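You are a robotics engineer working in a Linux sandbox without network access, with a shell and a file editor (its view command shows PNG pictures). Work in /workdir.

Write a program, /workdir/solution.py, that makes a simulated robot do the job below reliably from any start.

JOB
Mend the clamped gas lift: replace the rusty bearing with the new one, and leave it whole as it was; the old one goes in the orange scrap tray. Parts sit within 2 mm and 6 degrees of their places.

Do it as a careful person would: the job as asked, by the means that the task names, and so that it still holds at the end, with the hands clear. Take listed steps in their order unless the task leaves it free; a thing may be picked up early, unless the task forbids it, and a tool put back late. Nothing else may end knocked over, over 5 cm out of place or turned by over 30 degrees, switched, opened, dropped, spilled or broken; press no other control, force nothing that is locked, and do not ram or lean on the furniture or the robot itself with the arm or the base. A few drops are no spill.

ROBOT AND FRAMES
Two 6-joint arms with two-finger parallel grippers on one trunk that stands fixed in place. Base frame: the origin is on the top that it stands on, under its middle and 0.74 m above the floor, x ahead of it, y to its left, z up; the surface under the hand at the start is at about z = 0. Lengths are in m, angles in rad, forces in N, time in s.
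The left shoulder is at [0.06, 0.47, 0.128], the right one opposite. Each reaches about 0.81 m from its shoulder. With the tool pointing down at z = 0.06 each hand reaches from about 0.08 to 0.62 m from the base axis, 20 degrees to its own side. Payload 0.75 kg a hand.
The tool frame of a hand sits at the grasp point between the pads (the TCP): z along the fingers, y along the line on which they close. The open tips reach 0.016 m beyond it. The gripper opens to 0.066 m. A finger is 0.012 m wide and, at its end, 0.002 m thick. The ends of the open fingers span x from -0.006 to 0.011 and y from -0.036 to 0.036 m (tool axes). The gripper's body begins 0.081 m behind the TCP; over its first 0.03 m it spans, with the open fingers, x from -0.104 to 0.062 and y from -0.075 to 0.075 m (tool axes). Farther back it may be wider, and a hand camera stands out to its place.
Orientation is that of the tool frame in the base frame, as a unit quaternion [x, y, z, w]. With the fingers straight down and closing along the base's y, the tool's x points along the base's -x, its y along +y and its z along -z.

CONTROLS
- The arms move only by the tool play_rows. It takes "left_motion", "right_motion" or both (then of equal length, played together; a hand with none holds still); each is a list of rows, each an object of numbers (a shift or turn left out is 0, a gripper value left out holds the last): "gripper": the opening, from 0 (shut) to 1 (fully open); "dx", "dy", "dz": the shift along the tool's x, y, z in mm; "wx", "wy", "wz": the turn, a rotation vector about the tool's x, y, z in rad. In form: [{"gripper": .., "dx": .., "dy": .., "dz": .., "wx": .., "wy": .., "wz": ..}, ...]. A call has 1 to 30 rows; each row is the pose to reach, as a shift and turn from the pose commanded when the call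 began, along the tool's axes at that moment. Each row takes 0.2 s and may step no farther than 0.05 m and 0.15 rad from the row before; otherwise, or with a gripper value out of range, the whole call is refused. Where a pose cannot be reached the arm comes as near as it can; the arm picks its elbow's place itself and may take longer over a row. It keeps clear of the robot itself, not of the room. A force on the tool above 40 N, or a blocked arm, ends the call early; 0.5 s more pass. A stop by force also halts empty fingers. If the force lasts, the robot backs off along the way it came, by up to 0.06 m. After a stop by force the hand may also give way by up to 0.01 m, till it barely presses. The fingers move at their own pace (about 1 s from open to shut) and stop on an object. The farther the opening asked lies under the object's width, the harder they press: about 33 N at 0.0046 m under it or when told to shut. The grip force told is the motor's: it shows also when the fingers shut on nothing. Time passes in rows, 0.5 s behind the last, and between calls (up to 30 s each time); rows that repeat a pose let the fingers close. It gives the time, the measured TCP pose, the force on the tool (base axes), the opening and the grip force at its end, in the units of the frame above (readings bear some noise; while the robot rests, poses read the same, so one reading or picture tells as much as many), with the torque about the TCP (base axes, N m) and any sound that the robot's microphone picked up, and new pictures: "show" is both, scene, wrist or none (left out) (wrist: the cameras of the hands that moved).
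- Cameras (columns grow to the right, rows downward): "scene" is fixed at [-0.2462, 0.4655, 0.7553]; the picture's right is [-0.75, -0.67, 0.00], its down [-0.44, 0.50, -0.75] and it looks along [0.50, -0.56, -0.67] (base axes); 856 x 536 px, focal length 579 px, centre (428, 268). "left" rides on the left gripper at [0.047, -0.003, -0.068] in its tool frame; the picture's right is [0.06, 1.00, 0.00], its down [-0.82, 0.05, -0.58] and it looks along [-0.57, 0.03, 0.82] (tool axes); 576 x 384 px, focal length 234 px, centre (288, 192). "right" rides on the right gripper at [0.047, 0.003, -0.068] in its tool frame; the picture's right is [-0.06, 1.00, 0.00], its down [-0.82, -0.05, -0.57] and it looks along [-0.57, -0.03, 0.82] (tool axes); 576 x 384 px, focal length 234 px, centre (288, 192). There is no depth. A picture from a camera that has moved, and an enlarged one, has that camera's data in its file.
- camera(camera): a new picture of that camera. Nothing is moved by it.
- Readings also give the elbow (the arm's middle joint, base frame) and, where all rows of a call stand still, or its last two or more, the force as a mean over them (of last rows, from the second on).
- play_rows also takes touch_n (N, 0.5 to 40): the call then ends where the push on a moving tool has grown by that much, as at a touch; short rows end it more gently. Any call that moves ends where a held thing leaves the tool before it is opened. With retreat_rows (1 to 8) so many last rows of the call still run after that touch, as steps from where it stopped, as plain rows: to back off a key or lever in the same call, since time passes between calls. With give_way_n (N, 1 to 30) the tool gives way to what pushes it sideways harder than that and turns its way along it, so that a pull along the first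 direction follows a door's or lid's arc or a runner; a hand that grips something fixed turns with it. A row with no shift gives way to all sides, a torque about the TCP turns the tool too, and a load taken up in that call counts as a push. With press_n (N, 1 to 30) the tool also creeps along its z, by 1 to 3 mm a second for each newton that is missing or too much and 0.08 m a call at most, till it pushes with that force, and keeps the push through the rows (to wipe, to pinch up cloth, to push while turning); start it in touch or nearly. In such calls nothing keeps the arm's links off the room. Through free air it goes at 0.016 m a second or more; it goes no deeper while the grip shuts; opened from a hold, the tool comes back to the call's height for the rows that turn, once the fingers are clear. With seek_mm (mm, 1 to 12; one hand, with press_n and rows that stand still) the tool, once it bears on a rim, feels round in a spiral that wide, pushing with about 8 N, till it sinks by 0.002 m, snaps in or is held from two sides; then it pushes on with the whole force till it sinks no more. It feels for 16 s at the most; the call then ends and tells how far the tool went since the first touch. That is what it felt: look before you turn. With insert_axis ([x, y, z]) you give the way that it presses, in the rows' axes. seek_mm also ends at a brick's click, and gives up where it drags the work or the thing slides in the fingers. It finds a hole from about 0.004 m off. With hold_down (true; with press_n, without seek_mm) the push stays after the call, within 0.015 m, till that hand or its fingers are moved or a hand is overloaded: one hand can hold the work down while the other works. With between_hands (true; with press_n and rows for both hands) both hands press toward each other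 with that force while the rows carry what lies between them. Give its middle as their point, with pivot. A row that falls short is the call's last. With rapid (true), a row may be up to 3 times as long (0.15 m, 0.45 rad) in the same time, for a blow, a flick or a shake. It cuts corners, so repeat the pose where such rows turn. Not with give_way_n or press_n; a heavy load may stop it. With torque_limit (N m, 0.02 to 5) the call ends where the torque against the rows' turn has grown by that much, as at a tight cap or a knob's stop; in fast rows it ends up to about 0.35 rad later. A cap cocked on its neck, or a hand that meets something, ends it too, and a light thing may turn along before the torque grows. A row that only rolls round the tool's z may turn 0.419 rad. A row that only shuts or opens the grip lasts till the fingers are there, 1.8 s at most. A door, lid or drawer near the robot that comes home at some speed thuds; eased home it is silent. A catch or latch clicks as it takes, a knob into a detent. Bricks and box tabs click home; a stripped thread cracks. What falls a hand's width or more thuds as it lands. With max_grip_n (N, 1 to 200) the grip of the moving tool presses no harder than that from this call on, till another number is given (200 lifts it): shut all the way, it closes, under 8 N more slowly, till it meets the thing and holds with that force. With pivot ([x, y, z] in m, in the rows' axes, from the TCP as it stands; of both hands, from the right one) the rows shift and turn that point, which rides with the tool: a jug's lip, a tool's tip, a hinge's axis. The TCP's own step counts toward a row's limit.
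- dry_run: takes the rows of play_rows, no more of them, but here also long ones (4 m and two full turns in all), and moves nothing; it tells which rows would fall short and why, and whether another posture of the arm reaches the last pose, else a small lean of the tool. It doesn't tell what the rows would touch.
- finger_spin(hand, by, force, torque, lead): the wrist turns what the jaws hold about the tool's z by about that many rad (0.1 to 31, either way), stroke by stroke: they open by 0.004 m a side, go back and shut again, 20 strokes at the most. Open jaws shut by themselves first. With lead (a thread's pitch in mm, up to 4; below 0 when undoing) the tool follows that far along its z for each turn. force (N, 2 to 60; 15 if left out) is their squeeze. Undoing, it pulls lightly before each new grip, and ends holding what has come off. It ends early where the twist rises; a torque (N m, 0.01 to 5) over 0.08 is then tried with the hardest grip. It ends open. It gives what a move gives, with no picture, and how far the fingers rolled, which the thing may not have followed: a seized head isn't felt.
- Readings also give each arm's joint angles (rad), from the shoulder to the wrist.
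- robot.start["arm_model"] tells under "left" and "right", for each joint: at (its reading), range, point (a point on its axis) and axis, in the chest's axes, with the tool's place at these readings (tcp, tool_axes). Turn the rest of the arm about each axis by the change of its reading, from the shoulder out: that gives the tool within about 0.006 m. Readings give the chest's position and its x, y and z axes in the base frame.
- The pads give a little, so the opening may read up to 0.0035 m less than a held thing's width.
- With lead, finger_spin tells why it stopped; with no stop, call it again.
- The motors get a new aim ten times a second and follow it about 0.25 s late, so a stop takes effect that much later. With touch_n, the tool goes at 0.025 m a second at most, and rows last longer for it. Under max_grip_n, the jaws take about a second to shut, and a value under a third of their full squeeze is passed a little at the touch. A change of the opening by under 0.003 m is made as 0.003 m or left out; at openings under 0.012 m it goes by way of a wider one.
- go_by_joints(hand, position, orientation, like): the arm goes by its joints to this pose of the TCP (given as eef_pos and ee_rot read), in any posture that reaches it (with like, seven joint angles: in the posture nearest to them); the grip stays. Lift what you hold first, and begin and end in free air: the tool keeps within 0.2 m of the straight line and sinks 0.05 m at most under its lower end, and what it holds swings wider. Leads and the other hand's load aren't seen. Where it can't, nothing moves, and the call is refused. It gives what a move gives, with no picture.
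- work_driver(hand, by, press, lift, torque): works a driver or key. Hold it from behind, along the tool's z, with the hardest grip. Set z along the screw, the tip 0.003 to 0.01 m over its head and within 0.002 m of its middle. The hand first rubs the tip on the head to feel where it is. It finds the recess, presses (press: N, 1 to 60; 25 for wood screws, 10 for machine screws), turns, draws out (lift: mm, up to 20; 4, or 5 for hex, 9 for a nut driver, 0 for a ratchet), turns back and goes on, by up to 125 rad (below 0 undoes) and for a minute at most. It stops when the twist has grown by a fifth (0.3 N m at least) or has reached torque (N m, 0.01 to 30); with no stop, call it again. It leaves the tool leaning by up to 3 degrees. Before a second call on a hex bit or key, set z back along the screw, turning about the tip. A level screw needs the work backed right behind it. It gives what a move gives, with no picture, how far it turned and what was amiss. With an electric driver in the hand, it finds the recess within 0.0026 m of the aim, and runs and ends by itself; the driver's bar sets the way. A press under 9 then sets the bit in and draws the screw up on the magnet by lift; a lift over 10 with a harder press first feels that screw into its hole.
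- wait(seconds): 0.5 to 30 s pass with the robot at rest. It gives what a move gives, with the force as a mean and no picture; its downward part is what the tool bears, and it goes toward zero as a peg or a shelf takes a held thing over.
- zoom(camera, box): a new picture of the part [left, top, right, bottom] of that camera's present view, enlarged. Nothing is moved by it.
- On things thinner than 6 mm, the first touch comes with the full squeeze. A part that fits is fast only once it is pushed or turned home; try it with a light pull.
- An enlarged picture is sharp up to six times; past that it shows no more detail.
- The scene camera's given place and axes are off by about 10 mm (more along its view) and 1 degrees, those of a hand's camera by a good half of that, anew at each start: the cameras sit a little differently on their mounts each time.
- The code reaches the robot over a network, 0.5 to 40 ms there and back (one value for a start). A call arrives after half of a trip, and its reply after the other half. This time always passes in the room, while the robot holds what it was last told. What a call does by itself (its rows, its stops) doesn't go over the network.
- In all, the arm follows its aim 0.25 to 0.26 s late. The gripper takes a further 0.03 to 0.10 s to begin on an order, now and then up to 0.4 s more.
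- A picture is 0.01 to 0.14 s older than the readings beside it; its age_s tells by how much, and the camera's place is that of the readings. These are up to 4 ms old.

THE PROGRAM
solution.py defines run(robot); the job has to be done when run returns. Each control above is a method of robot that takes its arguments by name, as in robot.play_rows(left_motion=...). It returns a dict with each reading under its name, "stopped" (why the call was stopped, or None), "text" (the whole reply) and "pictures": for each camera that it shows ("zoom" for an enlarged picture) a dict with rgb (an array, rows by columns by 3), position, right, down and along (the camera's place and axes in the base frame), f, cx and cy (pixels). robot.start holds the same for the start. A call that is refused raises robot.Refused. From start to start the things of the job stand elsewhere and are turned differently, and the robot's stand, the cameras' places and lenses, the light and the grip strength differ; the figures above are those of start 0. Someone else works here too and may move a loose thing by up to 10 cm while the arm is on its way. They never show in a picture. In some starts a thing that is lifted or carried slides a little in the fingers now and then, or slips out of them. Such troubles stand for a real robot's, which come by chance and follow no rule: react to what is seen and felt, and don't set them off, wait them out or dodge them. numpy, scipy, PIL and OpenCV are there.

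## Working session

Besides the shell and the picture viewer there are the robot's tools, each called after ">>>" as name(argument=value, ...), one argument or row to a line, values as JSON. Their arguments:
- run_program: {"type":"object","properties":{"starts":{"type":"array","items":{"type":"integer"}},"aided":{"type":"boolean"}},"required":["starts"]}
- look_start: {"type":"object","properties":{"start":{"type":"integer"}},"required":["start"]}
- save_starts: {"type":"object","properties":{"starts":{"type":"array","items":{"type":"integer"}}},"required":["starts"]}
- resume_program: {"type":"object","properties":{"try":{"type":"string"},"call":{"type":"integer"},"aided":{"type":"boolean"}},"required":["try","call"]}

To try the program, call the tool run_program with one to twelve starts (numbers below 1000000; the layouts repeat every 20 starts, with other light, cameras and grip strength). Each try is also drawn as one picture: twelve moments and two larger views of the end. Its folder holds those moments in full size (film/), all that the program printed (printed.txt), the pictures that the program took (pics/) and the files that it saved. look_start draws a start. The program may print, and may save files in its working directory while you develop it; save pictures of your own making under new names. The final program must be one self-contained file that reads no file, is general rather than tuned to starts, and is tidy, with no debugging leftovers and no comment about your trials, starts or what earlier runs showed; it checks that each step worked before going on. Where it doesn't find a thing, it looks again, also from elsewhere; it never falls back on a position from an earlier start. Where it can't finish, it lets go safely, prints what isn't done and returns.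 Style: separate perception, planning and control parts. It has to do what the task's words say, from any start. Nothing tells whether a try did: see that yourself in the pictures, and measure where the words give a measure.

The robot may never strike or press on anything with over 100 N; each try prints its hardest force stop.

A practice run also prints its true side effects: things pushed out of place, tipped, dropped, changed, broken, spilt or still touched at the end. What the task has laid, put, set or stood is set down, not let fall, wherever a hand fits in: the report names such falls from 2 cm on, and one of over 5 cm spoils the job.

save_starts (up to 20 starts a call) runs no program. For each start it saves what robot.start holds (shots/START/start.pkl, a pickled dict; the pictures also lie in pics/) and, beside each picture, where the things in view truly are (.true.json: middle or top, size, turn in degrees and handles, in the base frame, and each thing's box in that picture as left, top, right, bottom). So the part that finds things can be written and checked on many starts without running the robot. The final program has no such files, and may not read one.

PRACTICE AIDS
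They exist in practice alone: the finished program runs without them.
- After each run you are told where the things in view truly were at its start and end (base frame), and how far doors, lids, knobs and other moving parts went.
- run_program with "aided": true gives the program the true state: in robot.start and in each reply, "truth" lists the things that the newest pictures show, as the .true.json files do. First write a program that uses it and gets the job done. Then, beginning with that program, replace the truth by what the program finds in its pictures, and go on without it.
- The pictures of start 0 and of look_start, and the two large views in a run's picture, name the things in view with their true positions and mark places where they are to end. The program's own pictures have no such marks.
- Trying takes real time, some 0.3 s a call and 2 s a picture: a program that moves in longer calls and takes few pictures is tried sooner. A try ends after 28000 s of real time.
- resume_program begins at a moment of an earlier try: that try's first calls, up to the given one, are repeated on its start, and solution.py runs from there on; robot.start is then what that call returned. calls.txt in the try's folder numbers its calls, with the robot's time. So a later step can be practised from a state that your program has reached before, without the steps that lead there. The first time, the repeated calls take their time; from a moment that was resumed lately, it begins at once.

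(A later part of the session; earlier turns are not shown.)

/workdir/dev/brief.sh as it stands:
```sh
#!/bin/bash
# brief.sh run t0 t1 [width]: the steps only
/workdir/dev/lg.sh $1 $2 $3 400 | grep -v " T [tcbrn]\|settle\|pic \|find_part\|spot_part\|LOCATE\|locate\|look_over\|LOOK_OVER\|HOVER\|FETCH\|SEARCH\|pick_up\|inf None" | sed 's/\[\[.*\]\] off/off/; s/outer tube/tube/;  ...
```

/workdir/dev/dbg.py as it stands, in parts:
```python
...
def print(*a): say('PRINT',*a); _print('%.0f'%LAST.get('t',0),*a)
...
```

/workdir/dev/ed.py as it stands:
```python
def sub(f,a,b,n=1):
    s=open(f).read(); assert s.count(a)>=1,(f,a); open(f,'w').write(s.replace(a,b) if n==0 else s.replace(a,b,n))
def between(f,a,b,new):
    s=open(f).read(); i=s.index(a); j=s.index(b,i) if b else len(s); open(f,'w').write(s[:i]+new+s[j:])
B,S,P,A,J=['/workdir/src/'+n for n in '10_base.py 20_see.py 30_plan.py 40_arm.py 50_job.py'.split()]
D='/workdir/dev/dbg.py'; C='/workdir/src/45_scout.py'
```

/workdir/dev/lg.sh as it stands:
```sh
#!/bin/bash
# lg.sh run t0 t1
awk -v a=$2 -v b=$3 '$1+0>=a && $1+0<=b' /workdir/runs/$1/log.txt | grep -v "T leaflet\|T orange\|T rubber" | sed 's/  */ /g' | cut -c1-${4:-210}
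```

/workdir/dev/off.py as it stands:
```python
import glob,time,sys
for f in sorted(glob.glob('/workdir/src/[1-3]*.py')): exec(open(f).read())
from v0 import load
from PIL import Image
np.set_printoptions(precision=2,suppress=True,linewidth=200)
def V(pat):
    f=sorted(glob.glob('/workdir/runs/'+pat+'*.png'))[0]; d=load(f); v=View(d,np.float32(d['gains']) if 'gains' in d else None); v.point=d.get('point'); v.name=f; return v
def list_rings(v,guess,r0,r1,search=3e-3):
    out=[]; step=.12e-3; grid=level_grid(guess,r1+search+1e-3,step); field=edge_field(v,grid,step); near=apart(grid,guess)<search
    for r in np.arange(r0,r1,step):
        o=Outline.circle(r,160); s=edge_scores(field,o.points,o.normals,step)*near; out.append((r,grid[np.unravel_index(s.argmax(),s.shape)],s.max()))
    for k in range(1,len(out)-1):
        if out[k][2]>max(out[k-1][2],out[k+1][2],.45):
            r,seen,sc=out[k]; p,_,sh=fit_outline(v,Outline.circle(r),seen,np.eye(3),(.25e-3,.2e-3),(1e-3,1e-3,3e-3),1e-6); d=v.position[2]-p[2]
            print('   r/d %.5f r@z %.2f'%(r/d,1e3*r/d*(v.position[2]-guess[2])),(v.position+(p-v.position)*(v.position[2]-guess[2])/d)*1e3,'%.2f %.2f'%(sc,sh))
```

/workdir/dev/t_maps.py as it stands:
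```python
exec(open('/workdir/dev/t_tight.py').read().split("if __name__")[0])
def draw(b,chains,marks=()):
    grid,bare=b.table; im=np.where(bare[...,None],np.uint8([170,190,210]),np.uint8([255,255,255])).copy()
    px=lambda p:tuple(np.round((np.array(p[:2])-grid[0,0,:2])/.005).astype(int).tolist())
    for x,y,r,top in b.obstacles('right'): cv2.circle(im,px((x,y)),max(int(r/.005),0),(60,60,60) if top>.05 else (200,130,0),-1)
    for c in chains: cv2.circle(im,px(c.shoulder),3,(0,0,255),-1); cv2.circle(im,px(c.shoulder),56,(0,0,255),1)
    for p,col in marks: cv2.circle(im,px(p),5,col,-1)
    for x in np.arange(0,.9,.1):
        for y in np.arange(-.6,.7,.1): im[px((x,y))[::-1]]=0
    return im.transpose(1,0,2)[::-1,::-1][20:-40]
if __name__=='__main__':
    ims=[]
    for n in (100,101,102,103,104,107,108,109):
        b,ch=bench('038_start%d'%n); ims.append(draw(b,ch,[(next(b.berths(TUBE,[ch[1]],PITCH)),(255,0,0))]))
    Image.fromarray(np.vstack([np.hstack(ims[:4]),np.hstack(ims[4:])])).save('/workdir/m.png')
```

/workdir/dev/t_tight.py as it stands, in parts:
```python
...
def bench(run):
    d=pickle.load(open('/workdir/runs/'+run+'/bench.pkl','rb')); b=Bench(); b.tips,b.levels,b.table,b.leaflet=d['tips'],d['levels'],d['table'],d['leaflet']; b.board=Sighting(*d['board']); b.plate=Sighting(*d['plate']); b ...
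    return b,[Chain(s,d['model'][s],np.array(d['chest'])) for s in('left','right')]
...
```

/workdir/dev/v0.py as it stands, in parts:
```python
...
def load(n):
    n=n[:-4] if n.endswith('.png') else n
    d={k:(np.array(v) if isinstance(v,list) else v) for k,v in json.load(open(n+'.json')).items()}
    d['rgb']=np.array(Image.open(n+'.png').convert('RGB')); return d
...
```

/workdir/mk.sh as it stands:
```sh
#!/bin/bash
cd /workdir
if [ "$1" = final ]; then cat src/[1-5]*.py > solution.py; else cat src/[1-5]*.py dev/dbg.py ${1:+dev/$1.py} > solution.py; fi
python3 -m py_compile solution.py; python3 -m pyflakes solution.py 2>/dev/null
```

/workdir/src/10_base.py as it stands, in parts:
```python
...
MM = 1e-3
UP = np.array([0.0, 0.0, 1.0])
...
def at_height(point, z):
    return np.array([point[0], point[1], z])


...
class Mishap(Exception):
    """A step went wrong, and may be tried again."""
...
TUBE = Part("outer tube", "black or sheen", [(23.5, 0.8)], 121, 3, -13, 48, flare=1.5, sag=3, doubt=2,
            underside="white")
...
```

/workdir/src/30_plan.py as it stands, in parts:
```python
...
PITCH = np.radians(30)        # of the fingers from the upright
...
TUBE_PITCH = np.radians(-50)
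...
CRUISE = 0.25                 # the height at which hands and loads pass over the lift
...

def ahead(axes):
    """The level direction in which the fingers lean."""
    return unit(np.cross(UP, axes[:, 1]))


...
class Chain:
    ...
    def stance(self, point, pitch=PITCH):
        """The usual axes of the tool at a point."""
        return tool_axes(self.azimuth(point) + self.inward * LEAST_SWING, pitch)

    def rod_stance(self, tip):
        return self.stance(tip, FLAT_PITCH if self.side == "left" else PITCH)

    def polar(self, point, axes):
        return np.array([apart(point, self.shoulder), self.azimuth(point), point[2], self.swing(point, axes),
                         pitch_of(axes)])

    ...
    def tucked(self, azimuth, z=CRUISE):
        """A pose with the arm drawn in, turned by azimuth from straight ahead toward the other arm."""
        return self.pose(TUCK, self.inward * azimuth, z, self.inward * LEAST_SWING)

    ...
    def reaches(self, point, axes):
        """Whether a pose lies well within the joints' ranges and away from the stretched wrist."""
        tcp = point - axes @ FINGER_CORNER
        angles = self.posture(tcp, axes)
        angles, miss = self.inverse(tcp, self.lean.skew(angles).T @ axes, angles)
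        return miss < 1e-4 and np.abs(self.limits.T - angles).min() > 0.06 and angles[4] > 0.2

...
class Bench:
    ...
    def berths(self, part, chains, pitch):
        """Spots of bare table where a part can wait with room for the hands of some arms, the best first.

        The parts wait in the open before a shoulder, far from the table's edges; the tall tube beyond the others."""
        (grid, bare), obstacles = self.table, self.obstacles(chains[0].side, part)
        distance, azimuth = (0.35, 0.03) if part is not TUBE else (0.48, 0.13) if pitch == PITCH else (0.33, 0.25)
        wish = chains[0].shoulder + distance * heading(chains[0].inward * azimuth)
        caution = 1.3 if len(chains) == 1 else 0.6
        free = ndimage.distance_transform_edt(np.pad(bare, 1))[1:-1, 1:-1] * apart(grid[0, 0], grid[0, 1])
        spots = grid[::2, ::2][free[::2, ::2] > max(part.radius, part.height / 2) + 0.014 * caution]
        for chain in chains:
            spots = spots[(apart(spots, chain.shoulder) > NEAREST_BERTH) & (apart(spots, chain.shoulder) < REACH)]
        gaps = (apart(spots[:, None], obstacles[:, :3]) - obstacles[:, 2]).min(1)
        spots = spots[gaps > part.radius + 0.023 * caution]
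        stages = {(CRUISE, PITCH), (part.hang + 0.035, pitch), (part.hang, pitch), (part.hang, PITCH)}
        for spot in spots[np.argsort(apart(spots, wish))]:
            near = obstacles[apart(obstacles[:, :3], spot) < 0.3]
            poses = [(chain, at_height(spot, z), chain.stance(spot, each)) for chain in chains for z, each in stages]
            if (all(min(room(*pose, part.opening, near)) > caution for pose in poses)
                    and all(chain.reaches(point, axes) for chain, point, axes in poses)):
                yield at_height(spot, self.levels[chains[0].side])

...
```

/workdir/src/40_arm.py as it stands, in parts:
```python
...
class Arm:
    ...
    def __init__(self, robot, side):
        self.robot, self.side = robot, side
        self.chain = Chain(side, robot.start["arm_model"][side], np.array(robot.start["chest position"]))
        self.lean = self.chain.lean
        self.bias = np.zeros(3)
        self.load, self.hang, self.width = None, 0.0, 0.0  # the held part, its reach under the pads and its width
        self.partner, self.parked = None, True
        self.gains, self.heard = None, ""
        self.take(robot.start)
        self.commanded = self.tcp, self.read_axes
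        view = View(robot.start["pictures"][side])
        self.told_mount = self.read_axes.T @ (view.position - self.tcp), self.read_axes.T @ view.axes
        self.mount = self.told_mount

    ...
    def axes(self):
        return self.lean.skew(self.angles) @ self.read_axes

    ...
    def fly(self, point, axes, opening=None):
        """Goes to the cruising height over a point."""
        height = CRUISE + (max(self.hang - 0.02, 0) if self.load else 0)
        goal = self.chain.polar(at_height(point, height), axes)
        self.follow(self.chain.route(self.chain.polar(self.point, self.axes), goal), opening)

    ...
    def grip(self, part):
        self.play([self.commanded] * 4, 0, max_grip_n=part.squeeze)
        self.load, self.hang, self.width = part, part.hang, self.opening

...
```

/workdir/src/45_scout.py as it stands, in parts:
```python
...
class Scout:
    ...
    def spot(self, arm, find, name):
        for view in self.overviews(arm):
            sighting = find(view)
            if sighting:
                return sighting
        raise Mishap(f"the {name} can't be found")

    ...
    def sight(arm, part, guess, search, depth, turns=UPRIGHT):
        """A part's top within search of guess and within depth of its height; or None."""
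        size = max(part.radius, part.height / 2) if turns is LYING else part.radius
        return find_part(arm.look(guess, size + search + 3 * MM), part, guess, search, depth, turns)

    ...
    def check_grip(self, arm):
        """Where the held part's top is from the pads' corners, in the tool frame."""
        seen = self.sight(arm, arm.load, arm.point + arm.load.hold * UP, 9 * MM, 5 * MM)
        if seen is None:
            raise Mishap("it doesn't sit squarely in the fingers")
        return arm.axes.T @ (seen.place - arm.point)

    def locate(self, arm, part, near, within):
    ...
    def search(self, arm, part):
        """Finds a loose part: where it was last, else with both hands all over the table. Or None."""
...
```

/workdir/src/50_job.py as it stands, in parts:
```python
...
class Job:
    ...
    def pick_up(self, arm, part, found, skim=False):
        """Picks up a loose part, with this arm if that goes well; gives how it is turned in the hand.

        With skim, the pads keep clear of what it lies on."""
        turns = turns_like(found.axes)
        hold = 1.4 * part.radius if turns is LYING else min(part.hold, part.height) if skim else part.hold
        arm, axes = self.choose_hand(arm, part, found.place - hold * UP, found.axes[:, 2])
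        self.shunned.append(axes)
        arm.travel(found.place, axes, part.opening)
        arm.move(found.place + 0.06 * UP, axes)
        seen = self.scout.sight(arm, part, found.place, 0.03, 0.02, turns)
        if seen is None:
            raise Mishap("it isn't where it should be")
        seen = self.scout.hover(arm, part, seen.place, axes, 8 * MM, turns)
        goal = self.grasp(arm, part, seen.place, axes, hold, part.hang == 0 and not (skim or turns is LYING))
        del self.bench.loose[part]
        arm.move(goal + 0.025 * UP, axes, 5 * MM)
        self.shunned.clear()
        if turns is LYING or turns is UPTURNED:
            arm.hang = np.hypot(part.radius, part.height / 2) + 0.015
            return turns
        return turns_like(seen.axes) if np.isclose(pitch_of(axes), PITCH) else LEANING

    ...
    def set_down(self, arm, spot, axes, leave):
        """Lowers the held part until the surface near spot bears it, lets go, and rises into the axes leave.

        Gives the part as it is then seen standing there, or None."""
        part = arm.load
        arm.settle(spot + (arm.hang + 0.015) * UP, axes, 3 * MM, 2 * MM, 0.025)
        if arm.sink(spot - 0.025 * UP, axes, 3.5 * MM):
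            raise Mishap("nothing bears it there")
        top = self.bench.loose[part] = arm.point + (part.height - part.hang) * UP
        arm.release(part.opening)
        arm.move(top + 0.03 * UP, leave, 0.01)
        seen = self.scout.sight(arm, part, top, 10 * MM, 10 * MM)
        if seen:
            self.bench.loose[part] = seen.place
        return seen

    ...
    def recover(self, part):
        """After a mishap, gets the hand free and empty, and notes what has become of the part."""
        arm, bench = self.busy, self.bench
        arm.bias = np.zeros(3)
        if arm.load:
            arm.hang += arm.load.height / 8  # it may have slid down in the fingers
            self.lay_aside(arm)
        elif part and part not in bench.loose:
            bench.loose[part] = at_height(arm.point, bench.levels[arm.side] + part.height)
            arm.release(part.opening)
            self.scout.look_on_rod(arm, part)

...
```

```bash
cd /workdir; dev/lg.sh 048_start220 160 225 330 | grep -v "pic "
```

```text
 169.5 #115 sink True [[1.2 0.5 0.3 F-0] [1.5 -0.1 0.8 F-3] [-0.2 1.4 -1.0 F-3] [-0.3 -0.5 -2.2 F-3] [0.5 0.1 0.5 F-2]] off [-0.5 -0.1 -0.5] at [253.6 39.9 140.6] F [-1.4, -3.0, -2.4]
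 171.8 #117 settle 2 [[0.5 0.1 -1.5] [-0.5 -0.5 -1.9 F1] [-0.3 0.2 0.3 F-1]] bias [-0.3 -0. 0.9]
 173.5 #118 grip 48.1 30.6 at [254.5 39.6 139. ]
 178.4 #119 T outer tube [0.25, 0.049, 0.28] tilt 1
 178.4 #120 T thrust washer [0.25, 0.05, 0.181] tilt 2
 178.4 #120 T cushion ring [0.25, 0.05, 0.187] tilt 2
 178.4 #120 T outer tube [0.25, 0.048, 0.28] tilt 1
 178.4 #120 find_part outer tube [253.9 39.5 333. ] 0.009 0.005 -> <[254.3 39.6 333.6] tilt 0.0 sh 0.86>
 178.4 #120 check_grip right -> [ 24.4 0.2 -41.7]
 178.4 #120 LAY_ASIDE right
 178.4 #121 T outer tube [0.25, 0.05, 0.278] tilt 1
 185.9 #122 T outer tube [0.539, -0.409, 0.294] tilt 0
 185.9 #122 SET_DOWN right [ 540. -410. -4.8] az27/30 az27/30
 188.7 #123 T outer tube [0.546, -0.411, 0.062] tilt 4
 190.0 #124 T outer tube [0.545, -0.411, 0.062] tilt 4
 190.0 #124 settle 2 [[2.9 1.1 -220.6] [-9.8 1.4 -30.8 F19] [-9.1 1.2 -30.7 F22]] bias [-3.3 0.5 -2.1]
 190.0 #124 PRINT Trying to take off the outer tube: something is in the way
 190.0 #124 RECOVER outer tube
 190.0 #124 LAY_ASIDE right
 193.1 #126 T outer tube [0.536, -0.409, 0.265] tilt 5
 193.1 #126 SET_DOWN right [ 540. -410. -4.8] az27/30 az27/30
 195.8 #127 T outer tube [0.539, -0.405, 0.063] tilt 8
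 197.1 #128 T outer tube [0.538, -0.406, 0.063] tilt 7
 198.2 #129 T outer tube [0.537, -0.407, 0.063] tilt 6
 200.5 #131 settle 5 [[0.5 1.5 -219.1] [-6.3 -5.2 -16.7 F9] [-5.2 -4.3 -16.4 F11] [-2.4 -1.9 -16.1 F14] [-2.5 -2.0 -16.1 F17] [-2.3 -1.8 -15.9 F20]] bias [ -8.4 -7.2 -12. ]
 200.5 #131 PRINT Trying to take off the outer tube: something is in the way
 200.5 #131 RECOVER outer tube
 200.5 #131 LAY_ASIDE right
 203.6 #133 T outer tube [0.534, -0.406, 0.282] tilt 6
 203.6 #133 SET_DOWN right [ 540. -410. -4.8] az27/30 az27/30
 206.3 #134 T outer tube [0.534, -0.406, 0.063] tilt 6
 206.3 #134 settle 1 [[0.8 -0.8 -219.8] [0.7 -1.6 -1.5 F-2]] bias [ 0.3 -0.6 -0.5]
 207.9 #135 T outer tube [0.536, -0.407, 0.063] tilt 6
 209.8 #136 T outer tube [0.536, -0.406, 0.063] tilt 7
 212.5 #137 T outer tube [0.537, -0.407, 0.063] tilt 7
 212.5 #137 sink False [[-0.8 -0.9 -3.5 F-2] [-2.4 -2.1 -6.7 F3] [-2.5 -1.9 -10.2 F6]] off [ 2.5 1.9 144.4] at [ 542.5 -408.1 114.6] F [3.3, 0.7, 5.7]
 213.6 #138 T outer tube [0.529, -0.405, 0.061] tilt 0
 217.3 #141 find_part outer tube [ 542.5 -408.1 162.6] 0.010 0.010 -> None
 217.3 #141 REMOVE outer tube
 217.3 #141 FETCH right outer tube
 217.3 #141 SEARCH right outer tube
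 217.3 #141 LOOK_OVER right outer tube [ 542.5 -408.1 162.6]
 219.1 #142 LOCATE right outer tube [ 542.5 -408.1 162.6] 0.250
 219.1 #143 spot_part -> 
 219.1 #144 find_part outer tube [ 528.5 -404.1 116.2] 0.005 0.025 -> <[ 528.7 -404. 117.6] tilt 0.0 sh 1.00>
 219.1 #144 locate -> <[ 528.7 -404. 117.6] tilt 0.0 sh 1.00>
 219.1 #144 look_over -> <[ 528.7 -404. 117.6] tilt 0.0 sh 1.00>
 219.1 #144 search -> <[ 528.7 -404. 117.6] tilt 0.0 sh 1.00>
 219.1 #144 PICK_UP right outer tube <[ 528.7 -404. 117.6] tilt 0.0 sh 1.00>
 219.1 #145 best_stance right [ 528.7 -404. 69.6] 0.065 [ 0. -0. 1000.] 0.350 -> 0.052 az28/30
 219.1 #145 best_stance left [ 528.7 -404. 69.6] 0.065 [ 0. -0. 1000.] 0.350 -> inf None
```

```bash
cd /workdir; dev/lg.sh 048_start220 745 790 200 | grep -v "pic " | head -40; echo; dev/brief.sh 048_start402 470 600 150
```

```text
 745.1 #480 T outer tube [0.25, 0.051, 0.142] tilt 1
 746.6 #481 T outer tube [0.25, 0.051, 0.139] tilt 1
 746.6 #481 sink True [[-0.1 0.3 -3.8 F-1] [0.2 0.7 -1.4 F-5] [-0.7 0.3 0.1 F-5] [-0.9 0.2 -1.0 F0]] off [ 0.9 -0.2 1. ] at [254.7 40.2 144.5] F [3.1, 4.9, 0.3]
 748.6 #482 T new bearing [0.25, 0.05, 0.176] tilt 1
 748.6 #482 T outer tube [0.25, 0.051, 0.134] tilt 0
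 750.1 #483 T outer tube [0.25, 0.051, 0.133] tilt 0
 750.1 #483 sink True [[-0.4 0.4 -1.1 F-4] [-0.7 0.3 -2.9 F2]] off [ 0.7 -0.3 2.9] at [254.4 40. 138.4] F [0.4, -0.9, 2.1]
 751.3 #484 T new bearing [0.25, 0.05, 0.176] tilt 0
 752.5 #485 HOVER right outer tube [253.8 40.9 187.3] az89/30 0.006
 756.5 #488 settle 3 [[2.0 -0.8 63.3] [1.7 -3.1 -3.3 F-2] [2.0 -1.5 1.2 F-0] [1.4 -0.2 -0.1 F1]] bias [-0.5 0. -0.6]
 756.5 #489 find_part outer tube [253.8 40.9 187.3] 0.008 0.006 -> <[254. 41.4 186.9] tilt 0.0 sh 1.00>
 756.5 #489 hover -> <[254. 41.4 186.9] tilt 0.0 sh 1.00>
 756.5 #489 seated outer tube -> True
 756.5 #489 MOUNT brass washer
 756.5 #489 seated brass washer -> False
 756.5 #489 FETCH right brass washer
 756.5 #489 SEARCH right brass washer
 756.5 #489 LOOK_OVER right brass washer [ 384. -420.4 3.2]
 762.3 #490 LOCATE right brass washer [ 384. -420.4 3.2] 0.250
 762.3 #491 spot_part -> [[385.4, -419.0, -0.8]]
 762.3 #492 find_part brass washer [ 385.4 -419. -0.8] 0.005 0.025 -> <[ 384.3 -418.7 2.1] tilt 0.0 sh 1.00>
 762.3 #492 locate -> <[ 384.3 -418.7 2.1] tilt 0.0 sh 1.00>
 762.3 #492 look_over -> <[ 384.3 -418.7 2.1] tilt 0.0 sh 1.00>
 762.3 #492 search -> <[ 384.3 -418.7 2.1] tilt 0.0 sh 1.00>
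 762.3 #492 PICK_UP right brass washer <[ 384.3 -418.7 2.1] tilt 0.0 sh 1.00>
 762.3 #493 best_stance right [ 384.3 -418.7 -1.9] 0.033 [ 0. -0. 1000.] -> 0.052 az29/30
 762.3 #493 best_stance left [ 384.3 -418.7 -1.9] 0.033 [ 0. -0. 1000.] -> inf None
 769.5 #496 find_part brass washer [ 384.3 -418.7 2.1] 0.030 0.020 -> <[ 383.7 -420.5 2.4] tilt 0.0 sh 1.00>
 769.5 #496 HOVER right brass washer [ 383.7 -420.5 2.4] az29/30 0.008
 771.1 #497 T brass washer [0.41, -0.359, 0.002] tilt 0
 771.1 #497 settle 1 [[0.6 -0.9 -45.2] [-1.4 0.4 -0.1 F-0]] bias [-1. 0.2 -0.6]
 771.1 #498 find_part brass washer [ 383.7 -420.5 2.4] 0.008 0.008 -> None
 771.1 #498 PRINT Trying to put on the brass washer: it isn't where it should be
 771.1 #498 RECOVER brass washer
 771.1 #498 MOUNT brass washer
 771.1 #498 seated brass washer -> False
 771.1 #498 FETCH right brass washer
 771.1 #498 SEARCH right brass washer
 771.1 #498 LOOK_OVER right brass washer [ 384.3 -418.7 2.1]
 774.1 #499 LOCATE right brass washer [ 384.3 -418.7 2.1] 0.250

475.7 sink True off [-0.8 0.6 4.8] at [248.7 -50.8 201.1] F [-2.5, -3.8, 2.6]
483.1 sink True off [-1. 0.4 2.4] at [248.5 -51. 176.6] F [-2.9, -3.4, 4.7]
487.6 hover -> <[249.1 -50.8 179.8] tilt 0.0 sh 1.00>
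487.6 seated thrust washer -> True
487.6 MOUNT cushion ring
487.6 seated cushion ring -> False
492.9 search -> <[ 367. -465.2 5.5] tilt 0.0 sh 1.00>
492.9 PICK_UP right cushion ring <[ 367. -465.2 5.5] tilt 0.0 sh 1.00>
492.9 best_stance right [ 367. -465.2 0.5] 0.034 [ -0. 0. 1000.] -> 0.052 az21/30
502.6 PRINT Trying to put on the cushion ring: it isn't where it should be
502.6 RECOVER cushion ring
502.6 MOUNT cushion ring
502.6 seated cushion ring -> False
507.7 search -> <[ 369.5 -377.3 5.4] tilt 0.0 sh 1.00>
507.7 PICK_UP right cushion ring <[ 369.5 -377.3 5.4] tilt 0.0 sh 1.00>
507.7 best_stance right [ 369.5 -377.3 0.4] 0.034 [ 0. 0. 1000.] -> 0.052 az37/30
515.8 hover -> <[ 367.9 -373.2 6.5] tilt 0.0 sh 1.00>
525.0 sink True off [ 0.2 -1.5 -3. ] at [ 367.2 -375.3 0.5] F [1.0, 1.1, -1.9]
533.7 grip 23.2 3.7 at [ 367.1 -373.9 1. ]
535.8 THREAD right
541.6 check_grip right -> [ 3.1 -0.4 -3.6]
545.5 check_grip right -> [ 3.2 -0.2 -3.9]
560.1 sink True off [1.7 1. 1.4] at [251.5 -50.3 200.5] F [1.5, 2.6, 1.1]
566.2 sink True off [-1.1 0.2 5. ] at [248.7 -51.1 185.1] F [-0.9, -1.4, 4.4]
570.6 hover -> <[249.6 -49.2 194.7] tilt 0.0 sh 0.84>
570.6 seated cushion ring -> False
570.6 PRINT Trying to put on the cushion ring: it doesn't sit in its place
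570.6 RECOVER cushion ring
572.8 LOOK_ON_ROD right cushion ring
575.4 MOUNT cushion ring
575.4 seated cushion ring -> False
575.4 TAKE_OFF right cushion ring
578.0 hover -> <[249.5 -50. 207.5] tilt 0.0 sh 1.00>
585.6 sink True off [0.8 0.6 1.2] at [250.2 -50.5 205.7] F [-0.2, 0.1, 0.4]
589.9 grip 22.6 6.9 at [248.3 -50.8 202.7]
591.8 check_grip right -> [ 2.6 0.3 -1.8]
591.8 shows_washer_under -> False
593.1 check_grip right -> [ 2.1 0.1 -1.1]
593.1 THREAD right
594.8 check_grip right -> [ 2.3 0.3 -1.4]
597.5 check_grip right -> [ 2.1 0.2 -1.2]
```

```bash
cd /workdir; dev/lg.sh 048_start407 612 650 200 | grep -v "pic \|T new\|T cush\|T thrust" | head -40; echo; dev/brief.sh 048_start407 650 900 130 | grep -v "^[0-9.]* seated" | head -50
```

```text
 617.3 #402 sink True [[-1.3 -0.4 -0.6 F1] [2.0 -1.0 0.6 F-2] [0.8 -0.2 1.0 F-2] [-0.9 -0.6 -0.3 F-0] [0.2 -0.6 -0.3 F-2]] off [-0.2 0.6 0.3] at [ 541.8 -407.3 76.1] F [-2.6, -0.3, -1.9]
 621.8 #406 settle 4 [[0.2 -0.6 -2.3] [-0.7 -0.4 -0.1 F-1] [1.7 0.1 2.0 F-2] [0.1 -0.9 0.2 F-0] [0.3 -0.4 0.5 F-1]] bias [-0. -1.8 0.4]
 623.3 #407 T outer tube [0.545, -0.403, 0.061] tilt 0
 623.3 #407 grip 47.9 29.9 at [ 541.6 -407.7 73.5]
 625.6 #408 T outer tube [0.544, -0.404, 0.083] tilt 1
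 625.6 #408 pick_up -> 
 625.6 #408 THREAD right
 632.2 #409 T outer tube [0.252, -0.103, 0.282] tilt 0
 632.2 #410 find_part outer tube [ 249.7 -106.7 351.3] 0.009 0.005 -> None
 632.2 #410 PRINT Trying to put on the outer tube: it doesn't sit squarely in the fingers
 632.2 #410 RECOVER outer tube
 632.2 #410 LAY_ASIDE right
 635.9 #412 !! play_rows {'stopped': 'stopped in row 14 (right hand): the held thing left the tool; the commanded pose is now the measured one', 'heard': 'thud'}
 635.9 #412 T outer tube [0.332, -0.297, 0.06] tilt 47
 636.6 #413 !! go_by_joints {'heard': 'thud'}
 636.6 #413 T outer tube [0.327, -0.254, 0.025] tilt 90
 636.6 #413 PRINT Trying to put on the outer tube: it has slipped out of the fingers
 636.6 #413 RECOVER outer tube
 639.4 #415 LOOK_ON_ROD right outer tube
 645.1 #418 find_part outer tube [ 248.6 -103.6 201.8] 0.008 0.010 -> None
 645.1 #418 MOUNT outer tube
 645.1 #418 seated outer tube -> False
 645.1 #418 FETCH right outer tube
 645.1 #418 SEARCH right outer tube
 645.1 #418 LOOK_OVER right outer tube [ 351.8 -397.2 120.7]
 649.4 #419 LOCATE right outer tube [ 351.8 -397.2 120.7] 0.250
 649.4 #420 spot_part -> 
 649.4 #421 find_part outer tube [ 341.8 -323.2 120.7] 0.005 0.025 -> None
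 649.4 #422 find_part outer tube [ 341.8 -323.2 120.7] 0.005 0.025 -> None
 649.4 #423 find_part outer tube [ 338.1 -302.3 49.7] 0.077 0.015 -> <[ 324.1 -247.5 38.5] tilt 90.0 sh 1.00>
 649.4 #423 locate -> <[ 324.1 -247.5 38.5] tilt 90.0 sh 1.00>
 649.4 #423 look_over -> <[ 324.1 -247.5 38.5] tilt 90.0 sh 1.00>
 649.4 #423 LOOK_OVER right outer tube [ 324.1 -247.5 38.5]

653.9 search -> <[ 324.1 -255.1 40.2] tilt 90.0 sh 0.97>
653.9 PICK_UP right tube <[ 324.1 -255.1 40.2] tilt 90.0 sh 0.97>
653.9 best_stance right [ 324.1 -255.1 5.2] 0.065 [ 93. -995.7 0. ] 0.350 -> 0.185 az94/30
664.9 hover -> <[ 329.3 -257.1 47.2] tilt 90.0 sh 0.51>
677.1 sink True off [ 0.5 1. -0.2] at [ 329.9 -257. 13.9] F [-0.5, -0.5, 1.5]
679.9 T tube [0.326, -0.254, 0.025] tilt 90
679.9 grip 48.6 29.6 at [ 328.8 -257.7 11.3]
682.0 T tube [0.326, -0.256, 0.051] tilt 90
682.0 LAY_ASIDE right
689.5 T tube [0.38, -0.358, 0.134] tilt 91
689.5 SET_DOWN right [ 380. -360. -0.3] az39/-50 az39/30
712.8 T tube [0.394, -0.35, 0.064] tilt 169
714.9 sink False off [ 0.5 0.4 86.8] at [ 380.5 -359.6 61.5] F [6.2, 3.3, 9.4]
718.4 T tube [0.403, -0.342, 0.061] tilt 180
724.3 search -> <[ 401.1 -343.7 117.3] tilt 180.0 sh 1.00>
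724.3 PICK_UP right tube <[ 401.1 -343.7 117.3] tilt 180.0 sh 1.00>
724.3 best_stance right [ 401.1 -343.7 69.3] 0.065 [ 0. 0. -1000.] 0.350 -> 0.052 az40/30
733.3 hover -> <[ 401.2 -345.7 119.5] tilt 180.0 sh 1.00>
743.1 sink True off [ 0. -1.3 -1.6] at [ 400.4 -347.6 71.9] F [-1.0, 0.1, -0.2]
750.2 T tube [0.403, -0.341, 0.061] tilt 180
750.2 grip 48.6 30.1 at [ 400.9 -345.8 71.5]
752.3 T tube [0.4, -0.342, 0.083] tilt 179
752.3 LAY_ASIDE right
758.4 T tube [0.379, -0.358, 0.105] tilt 180
758.4 SET_DOWN right [ 380. -360. -0.3] az39/-50 az39/30
798.4 T tube [0.373, -0.368, 0.025] tilt 90
798.4 sink False [[0.7 -0.1 0.4 F-4] [-1.7 0.0 1.1 F-4] [0.4 0.4 0.3 F-3] [-1.2 -0.2 0.8 F-3] [0.0 -0.8 0.5 F-2] [1.3 1.1 1.4 F-5]
800.3 T tube [0.371, -0.366, 0.025] tilt 90
807.5 search -> <[ 366.3 -367.3 39.3] tilt 90.0 sh 0.95>
807.5 PICK_UP right tube <[ 366.3 -367.3 39.3] tilt 90.0 sh 0.95>
807.5 best_stance right [ 366.3 -367.3 4.3] 0.065 [765.8 643.1 -0. ] 0.350 -> 0.103 az39/30
819.6 hover -> <[ 369.6 -370.3 49.1] tilt 90.0 sh 0.91>
830.5 sink True off [ 0.8 1.1 -0.1] at [ 369.6 -369.9 16.1] F [-1.0, 0.1, 1.6]
833.1 T tube [0.37, -0.365, 0.025] tilt 90
833.1 grip 49.7 29.4 at [ 369.7 -370.5 14.9]
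835.0 T tube [0.368, -0.366, 0.048] tilt 90
835.0 LAY_ASIDE right
840.7 T tube [0.38, -0.358, 0.13] tilt 90
840.7 SET_DOWN right [ 380. -360. -0.3] az39/-50 az39/30
861.4 T tube [0.391, -0.353, 0.064] tilt 11
865.6 sink False off [ 0.4 0.3 88.5] at [ 380.4 -359.7 63.2] F [4.2, 2.3, 10.8]
868.0 T tube [0.4, -0.346, 0.061] tilt 0
875.2 search -> <[ 397.2 -347.1 122. ] tilt 0.0 sh 1.00>
875.2 PICK_UP right tube <[ 397.2 -347.1 122. ] tilt 0.0 sh 1.00>
875.2 best_stance right [ 397.2 -347.1 74. ] 0.065 [ -0. 0. 1000.] 0.350 -> 0.052 az40/30
884.0 hover -> <[ 397.6 -348.9 121.9] tilt 0.0 sh 1.00>
893.8 sink True off [-1.5 -0.5 -3.1] at [ 395.3 -350. 72.8] F [-1.1, -0.2, -2.6]
899.8 T tube [0.399, -0.344, 0.061] tilt 0
899.8 grip 49.0 30.0 at [ 397.2 -349.6 73.8]
```

```bash
cd /workdir; for r in $(ls runs | cut -c1-3 | sort -u); do n=$(ls -d runs/${r}_* | wc -l); m=$(grep -l "lift is mended" runs/${r}_*/printed.txt 2>/dev/null | wc -l); [ $m -gt 0 ] && echo -n "$r:$m/$n "; done; echo; grep -h "Trying" runs/0{1,2,3}*/printed.txt runs/048*/printed.txt 2>/dev/null | wc -l; grep "Trying.*outer tube" runs/*/printed.txt | grep -v "^runs/04[0-7]" | sed 's/printed.txt//; s/runs.//; s/Trying to//' | cut -c1-110 | tail -50
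```

```text
025:6/6 026:10/12 034:1/4 035:11/12 038:12/12 039:10/12 048:12/12 
258
025_start1/:792  put on the outer tube: it doesn't sit squarely in the fingers
035_start62/:635  put on the outer tube: it isn't where it should be
035_start64/:578  put on the outer tube: it isn't where it should be
035_start75/:548  put on the outer tube: it isn't where it should be
038_start110/:594  put on the outer tube: it doesn't sit squarely in the fingers
039_start218/: put on the outer tube: it has slipped out of the fingers
039_start218/: put on the outer tube: it isn't where it should be
039_start218/: put on the outer tube: it isn't where it should be
039_start218/: put on the outer tube: no hand reaches it
039_start218/: put on the outer tube: it isn't where it should be
039_start218/: put on the outer tube: right hand out of reach, approached as far as the arm can
039_start218/: put on the outer tube: right hand out of reach, approached as far as the arm can
039_start218/: put on the outer tube: right hand out of reach, approached as far as the arm can
048_start220/:190  take off the outer tube: something is in the way
048_start220/:200  take off the outer tube: something is in the way
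048_start407/:632  put on the outer tube: it doesn't sit squarely in the fingers
048_start407/:637  put on the outer tube: it has slipped out of the fingers
```

```bash
cd /workdir/dev; cat t_berths.py | head -30; sed -n 1,25p t_tight.py; cd ..; python3 - <<'E'
import re,glob,numpy as np
out={}
for f in sorted(glob.glob('runs/048*/log.txt')+glob.glob('runs/038*/log.txt')):
    L=open(f).read().split('\n'); spot=None
    for l in L:
        m=re.search(r'SET_DOWN (\w+) \[(.*?)\]',l)
        if m: spot=np.array(m[2].split(),float); side=m[1]
        m=re.search(r'find_part (\w+) \w+ .* 0.010 0.010 -> <\[(.*?)\]',l)
        if m and spot is not None:
            h=dict(retaining=16,brass=4,outer=121,cushion=8,thrust=3,rusty=6,new=6)[m[1]]
            out.setdefault((side,m[1]),[]).append(float(m[2].split()[2])-spot[2]-h)
for k,v in out.items(): print(k,len(v),np.round(np.percentile(v,[0,10,50,90,100]),1))
E
```

```text
exec(open('/workdir/dev/t_maps.py').read().split("\nif __name__")[0])
ims=[]
for f in sorted(glob.glob('/workdir/runs/03[58]_*/bench.pkl'))[::1]:
    run=f.split('/')[3]; b,ch=bench(run); b.stack[TUBE]=0; marks=[]; t=time.time()
    for part in COVERS:
        s=next(b.berths(part,[ch[1]],PITCH),None); marks.append((s,(255,0,0) if part is TUBE else (0,150,0)))
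        if part is TUBE: b.stack.pop(TUBE)
        b.loose[part]=s+part.height*UP
    up=next(b.berths(TUBE,[ch[1]],TUBE_PITCH),None); upl=next(b.berths(TUBE,[ch[0]],TUBE_PITCH),None); both=next(b.berths(TUBE,[ch[0],ch[1]],PITCH),None)
    if up is None or upl is None or both is None: print(run,'none:',up,upl,both)
    far=[p for p,_ in marks]; ims.append(draw(b,ch,marks+([(up,(255,0,255))] if up is not None else []))[:, 100:])
Image.fromarray(np.vstack([np.hstack(ims[k:k+6]) for k in (0,12)])).save('/workdir/m.png')
exec(open('/workdir/dev/off.py').read())
import pickle
def bench(run):
    d=pickle.load(open('/workdir/runs/'+run+'/bench.pkl','rb')); b=Bench(); b.tips,b.levels,b.table,b.leaflet=d['tips'],d['levels'],d['table'],d['leaflet']; b.board=Sighting(*d['board']); b.plate=Sighting(*d['plate']); b.stack.pop(TUBE)
    return b,[Chain(s,d['model'][s],np.array(d['chest'])) for s in('left','right')]
if __name__=='__main__':
  for run,p in (('032_start18',(.387,-.02,.003)),('032_start3',(.449,.014,.003)),('032_start17',(.338,.112,.003))):
    b,chains=bench(run); p=np.array(p); full=b.leaflet.copy()
    row=full[np.abs(full[:,1]-p[1])<.008]; print(run,'tip',b.tips['right'],'leaflet row',(row[:5]*1e3).round().tolist())
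    for give in (0,.02,.04,.06):
        b.leaflet=full-give*UP; b.leaflet=b.leaflet[b.leaflet[:,2]>0]
        for c in chains:
            r=rank_stances(c,p,.036,b.obstacles(c.side),(),UP)
            print('  give',give,c.side,[('%.2f az%.0f/%.0f'%(k,np.degrees(np.arctan2(*ahead(a)[1::-1])),np.degrees(pitch_of(a))),np.round(room(c,p,a,.036,b.obstacles(c.side)),1).tolist()) for k,a in r[:2]])
('right', 'retaining') 24 [-0.6 -0.5  0.5  1.4  2.5]
('right', 'brass') 24 [0.2 0.4 1.2 2.2 4.6]
('right', 'outer') 25 [-1.8 -0.5  0.8  2.3  3.7]
('right', 'cushion') 24 [-1.  -0.7  0.4  1.3  2.5]
('right', 'thrust') 25 [-1.3 -0.6  0.4  2.4  2.9]
('left', 'rusty') 24 [-2.  -1.5  1.1  2.2  2.8]
('right', 'new') 1 [0.9 0.9 0.9 0.9 0.9]
```

```bash
cd /workdir; python3 - <<'E'
import sys; sys.path.insert(0,'/workdir/dev')
from ed import *
sub(A,"""# the held part, its reach under the pads and its width""","""# the held part, how low it may hang and its width""")
sub(A,"self.load, self.hang, self.width = part, part.hang, self.opening","self.load, self.hang, self.width = part, part.height, self.opening")
sub(J,"""            arm.hang += arm.load.height / 8  # it may have slid down in the fingers
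""","")
sub(J,"np.hypot(part.radius, part.height / 2) + 0.015","np.hypot(part.radius, part.height / 2) + 0.018")
sub(J,"spot + (arm.hang + 0.015) * UP, axes, 3 * MM","spot + (arm.hang + 0.012) * UP, axes, 3 * MM")
sub(J,"top = self.bench.loose[part] = arm.point + (part.height - part.hang) * UP","top = self.bench.loose[part] = at_height(arm.point, spot[2] + part.height)")
sub(C,"""        \"\"\"Where the held part's top is from the pads' corners, in the tool frame.\"\"\"
        seen = self.sight(arm, arm.load, arm.point + arm.load.hold * UP, 9 * MM, 5 * MM)
        if seen is None:
            raise Mishap("it doesn't sit squarely in the fingers")
        return arm.axes.T @ (seen.place - arm.point)
""","""        \"\"\"Where the held part's top is from the pads' corners, in the tool frame; it may have slid down.\"\"\"
        for height in np.arange(arm.load.hold, 0, -9 * MM):
            seen = self.sight(arm, arm.load, arm.point + height * UP, 9 * MM, 5 * MM)
            if seen:
                return arm.axes.T @ (seen.place - arm.point)
        raise Mishap("it doesn't sit squarely in the fingers")
""")
E
cd dev; cat > t_high.py <<'E'
exec(open('/workdir/dev/t_tight.py').read().split("\nif __name__")[0])
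for f in sorted(glob.glob('/workdir/runs/048_*/bench.pkl')):
    run=f.split('/')[3]; b,ch=bench(run); c=ch[1]; tip=b.tips['right']; s=next(b.berths(TUBE,[c],PITCH))
    hi=lambda p,a,c=c: max(z for z in np.arange(.25,.5,.005) if c.reaches(at_height(p,z),a))
    up=next(b.berths(TUBE,[c],TUBE_PITCH)); both=next(b.berths(TUBE,ch,PITCH),None)
    print(run,'%.3f %.3f %.3f tuck %.3f'%(hi(tip,c.rod_stance(tip)),hi(s,c.stance(s)),hi(up,c.stance(up)),hi(*c.tucked(0))),both is not None and '%.3f %.3f'%(hi(both,c.stance(both)),hi(both,ch[0].stance(both),ch[0])))
E
python3 t_high.py
```

```text
048_start220 0.340 0.400 0.495 tuck 0.495 0.420 0.385
048_start401 0.435 0.400 0.485 tuck 0.495 0.255 0.490
048_start402 0.420 0.400 0.490 tuck 0.495 0.255 0.410
048_start403 0.360 0.400 0.495 tuck 0.495 0.260 0.470
048_start404 0.405 0.400 0.490 tuck 0.495 0.255 0.340
048_start405 0.405 0.400 0.490 tuck 0.495 0.400 0.400
048_start406 0.365 0.400 0.490 tuck 0.495 0.255 0.470
048_start407 0.455 0.400 0.490 tuck 0.495 0.465 0.320
048_start408 0.450 0.405 0.495 tuck 0.495 0.265 0.485
048_start409 0.455 0.410 0.495 tuck 0.495 0.445 0.365
048_start410 0.370 0.400 0.490 tuck 0.495 0.250 0.485
048_start411 0.435 0.400 0.480 tuck 0.495 0.255 0.395
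```

```bash
cd /workdir; python3 - <<'E'
import sys; sys.path.insert(0,'/workdir/dev')
from ed import *
sub(A,"""        height = CRUISE + (max(self.hang - 0.02, 0) if self.load else 0)
        goal = self.chain.polar(at_height(point, height), axes)
""","""        goal = self.chain.polar(at_height(point, cruise(self.load)), axes)
""")
sub(P,"""def ahead(axes):
""","""def cruise(load):
    \"\"\"The height at which a hand carries a load: the tube clears the rod even after it has slid down.\"\"\"
    return CRUISE + 0.08 * (load is TUBE)


def ahead(axes):
""")
sub(P,"stages = {(CRUISE, PITCH),","stages = {(cruise(part), PITCH),")
E
cd dev; python3 t_high.py; python3 t_berths.py; cd ..; grep -n "hang" src/*.py | cut -c1-150
```

```text
048_start220 0.340 0.400 0.495 tuck 0.495 0.420 0.385
048_start401 0.435 0.400 0.485 tuck 0.495 0.390 0.425
048_start402 0.420 0.400 0.490 tuck 0.495 0.375 0.425
048_start403 0.360 0.400 0.495 tuck 0.495 0.330 0.445
048_start404 0.405 0.400 0.490 tuck 0.495 False
048_start405 0.405 0.400 0.490 tuck 0.495 0.400 0.400
048_start406 0.365 0.400 0.490 tuck 0.495 0.330 0.445
048_start407 0.455 0.400 0.490 tuck 0.495 False
048_start408 0.450 0.405 0.495 tuck 0.495 0.345 0.445
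048_start409 0.455 0.410 0.495 tuck 0.495 0.445 0.365
048_start410 0.370 0.400 0.490 tuck 0.495 0.355 0.435
048_start411 0.435 0.400 0.480 tuck 0.495 0.390 0.390
035_start64 none: [ 0.33 -0.56 -0.  ] [0.36 0.38 0.01] None
035_start67 none: [ 0.36 -0.35 -0.  ] [0.27 0.28 0.  ] None
038_start104 none: [ 0.33 -0.56 -0.  ] [0.32 0.35 0.01] None
038_start107 none: [ 0.36 -0.35  0.  ] [0.36 0.37 0.  ] None
src/10_base.py:83:        self.hang = max(self.height - self.hold, 0)
src/20_see.py:205:    change = np.zeros(6)
src/20_see.py:210:        change = robust_solve(rows[found], (gaps + rows @ change)[found], noise, prior)
src/20_see.py:211:        place, axes = start + change[:3], turn(change[3:]) @ start_axes
src/20_see.py:313:    """Whether a thrust washer hangs under a narrower part: its rim then shows round some of the part's."""
src/30_plan.py:141:            change = b - a
src/30_plan.py:142:            length = np.linalg.norm(change[:3] * [1, max(a[0], b[0]), 1])
src/30_plan.py:143:            count = int(max(length / 0.03, abs(change[1] + change[3]) / 0.12, abs(change[4]) / 0.06)) + 1
src/30_plan.py:144:            poses += [self.pose(*(a + change * k / count)) for k in range(1, count + 1)]
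src/30_plan.py:275:        stages = {(cruise(part), PITCH), (part.hang + 0.035, pitch), (part.hang, pitch), (part.hang, PITCH)}
src/40_arm.py:17:        self.load, self.hang, self.width = None, 0.0, 0.0  # the held part, how low it may hang and its width
src/40_arm.py:79:        change = turn(np.cross(up, UP))
src/40_arm.py:80:        self.lean.learn(self.angles, change @ self.lean.skew(self.angles))
src/40_arm.py:81:        return self.tcp + change @ (point - self.tcp)
src/40_arm.py:208:        self.load, self.hang, self.width = part, part.height, self.opening
src/50_job.py:57:        arm.move(at_height(goal, tip[2] + part.hang + 0.012), axes, 8 * MM if part is TUBE else 4 * MM)
src/50_job.py:93:        goal = self.grasp(arm, part, seen.place, axes, hold, part.hang == 0 and not (skim or turns is LYING))
src/50_job.py:98:            arm.hang = np.hypot(part.radius, part.height / 2) + 0.018
src/50_job.py:146:        arm.settle(spot + (arm.hang + 0.012) * UP, axes, 3 * MM, 2 * MM, 0.025)
src/50_job.py:162:            if arm.can_reach(spot + part.hang * UP, axes):
src/50_job.py:165:                    arm.move(spot + (arm.hang + 0.04) * UP, axes)
```

```bash
cd /workdir; dev/lg.sh 048_start402 545 580 260 | grep -v "pic \|T new\|T thrust\|seated"; dev/lg.sh 048_start402 497 503 200 | grep -v "pic "
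```

```text
 545.5 #370 T cushion ring [0.25, -0.051, 0.218] tilt 0
 545.5 #370 settle 3 [[1.2 0.6 -33.4] [1.9 -0.3 1.8 F-4] [1.2 -0.8 -1.2 F1] [0.4 0.9 2.2 F-2]] bias [-1.6 -0.4 -0.7]
 545.5 #371 find_part cushion ring [249.5 -52.2 218.2] 0.009 0.005 -> <[249.6 -51.7 218. ] tilt 0.0 sh 0.88>
 545.5 #371 check_grip right -> [ 3.2 -0.2 -3.9]
 546.9 #372 T cushion ring [0.25, -0.051, 0.212] tilt 0
 549.5 #374 T cushion ring [0.25, -0.05, 0.215] tilt 0
 551.7 #376 T cushion ring [0.25, -0.051, 0.216] tilt 0
 552.8 #377 T cushion ring [0.25, -0.05, 0.216] tilt 0
 553.9 #378 T cushion ring [0.251, -0.05, 0.216] tilt 1
 555.0 #379 T cushion ring [0.252, -0.051, 0.215] tilt 0
 555.0 #379 settle 8 [[0.0 1.4 -2.9] [0.8 1.1 3.3 F0] [1.2 0.5 3.0 F0] [1.2 -0.1 -0.4 F-1] [1.3 0.0 -0.4 F-2] [1.4 0.2 -0.5 F-1] [1.3 -0.3 -0.7 F-1] [0.4 -0.7 -1.3 F0] [-0.3 1.0 0.7 F-1]] bias [ 0.8 -0.5 -0.3]
 556.5 #380 T cushion ring [0.253, -0.05, 0.21] tilt 0
 558.5 #381 T cushion ring [0.253, -0.049, 0.21] tilt 0
 560.1 #382 T cushion ring [0.253, -0.049, 0.21] tilt 2
 560.1 #382 sink True [[-1.9 -0.4 0.8 F-1] [-1.6 -0.2 -1.2 F2] [-1.7 -1.0 -1.4 F1]] off [1.7 1. 1.4] at [251.5 -50.3 200.5] F [1.5, 2.6, 1.1]
 562.0 #383 T cushion ring [0.253, -0.049, 0.21] tilt 4
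 564.3 #384 T cushion ring [0.25, -0.049, 0.205] tilt 16
 566.2 #385 T cushion ring [0.25, -0.049, 0.204] tilt 17
 566.2 #385 sink True [[-1.5 -1.4 -2.7 F1] [1.6 0.2 -0.3 F-0] [1.1 -0.2 -5.0 F4]] off [-1.1 0.2 5. ] at [248.7 -51.1 185.1] F [-0.9, -1.4, 4.4]
 567.3 #386 T cushion ring [0.25, -0.05, 0.204] tilt 15
 568.4 #387 HOVER right cushion ring [249.7 -50.4 188.1] az86/30 0.006
 570.6 #389 settle 2 [[0.7 1.2 18.4] [0.2 2.5 3.0 F-2] [-0.3 0.7 -0.2 F-2]] bias [-0. -0.1 1.2]
 570.6 #390 find_part cushion ring [249.7 -50.4 188.1] 0.008 0.006 -> <[249.6 -49.2 194.7] tilt 0.0 sh 0.84>
 570.6 #390 hover -> <[249.6 -49.2 194.7] tilt 0.0 sh 0.84>
 570.6 #390 PRINT Trying to put on the cushion ring: it doesn't sit in its place
 570.6 #390 RECOVER cushion ring
 572.8 #392 LOOK_ON_ROD right cushion ring
 575.4 #395 find_part cushion ring [249.7 -50.4 200.1] 0.008 0.014 -> <[249.8 -50.2 207. ] tilt 0.0 sh 1.00>
 575.4 #395 MOUNT cushion ring
 575.4 #395 FETCH right cushion ring
 575.4 #395 TAKE_OFF right cushion ring
 576.9 #396 HOVER right cushion ring [249.7 -50.4 207. ] az86/30 0.006
 578.0 #397 settle 1 [[-0.0 1.7 -21.7] [-0.3 1.8 1.7 F-3]] bias [-0.1 0.7 0.6]
 578.0 #398 find_part cushion ring [249.7 -50.4 207. ] 0.008 0.006 -> <[249.5 -50. 207.5] tilt 0.0 sh 1.00>
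 578.0 #398 hover -> <[249.5 -50. 207.5] tilt 0.0 sh 1.00>
 500.0 #336 find_part cushion ring [ 367. -465.2 5.5] 0.030 0.020 -> <[ 365.7 -461.7 6.4] tilt 0.0 sh 1.00>
 500.0 #336 HOVER right cushion ring [ 365.7 -461.7 6.4] az21/30 0.008
 501.5 #337 T cushion ring [0.373, -0.39, 0.004] tilt 1
 502.6 #338 T cushion ring [0.373, -0.374, 0.004] tilt 0
 502.6 #338 settle 2 [[-4.9 4.5 -46.0] [-1.5 -1.0 -4.3 F1] [-0.3 1.0 0.5 F-0]] bias [ 0.5 0.5 -1.9]
 502.6 #339 find_part cushion ring [ 365.7 -461.7 6.4] 0.008 0.008 -> None
 502.6 #339 PRINT Trying to put on the cushion ring: it isn't where it should be
 502.6 #339 RECOVER cushion ring
 502.6 #339 MOUNT cushion ring
 502.6 #339 seated cushion ring -> False
 502.6 #339 FETCH right cushion ring
 502.6 #339 SEARCH right cushion ring
 502.6 #339 LOOK_OVER right cushion ring [ 367. -465.2 5.5]
```

```bash
cd /workdir; cat > dev/e23.py <<'E'
# the tube is held as if it had slid down
import random
_grasp=Job.grasp
def grasp(arm,part,top,axes,hold,flush):
    if part is not TUBE: return _grasp(arm,part,top,axes,hold,flush)
    slide=random.SystemRandom().choice([.009,.018,.027,.036,.043]); print('SLIDE',slide)
    return _grasp(arm,part,top,axes,hold-slide,flush)-slide*UP
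Job.grasp=staticmethod(grasp)
E
./mk.sh e23
```

```text
(no output)
```

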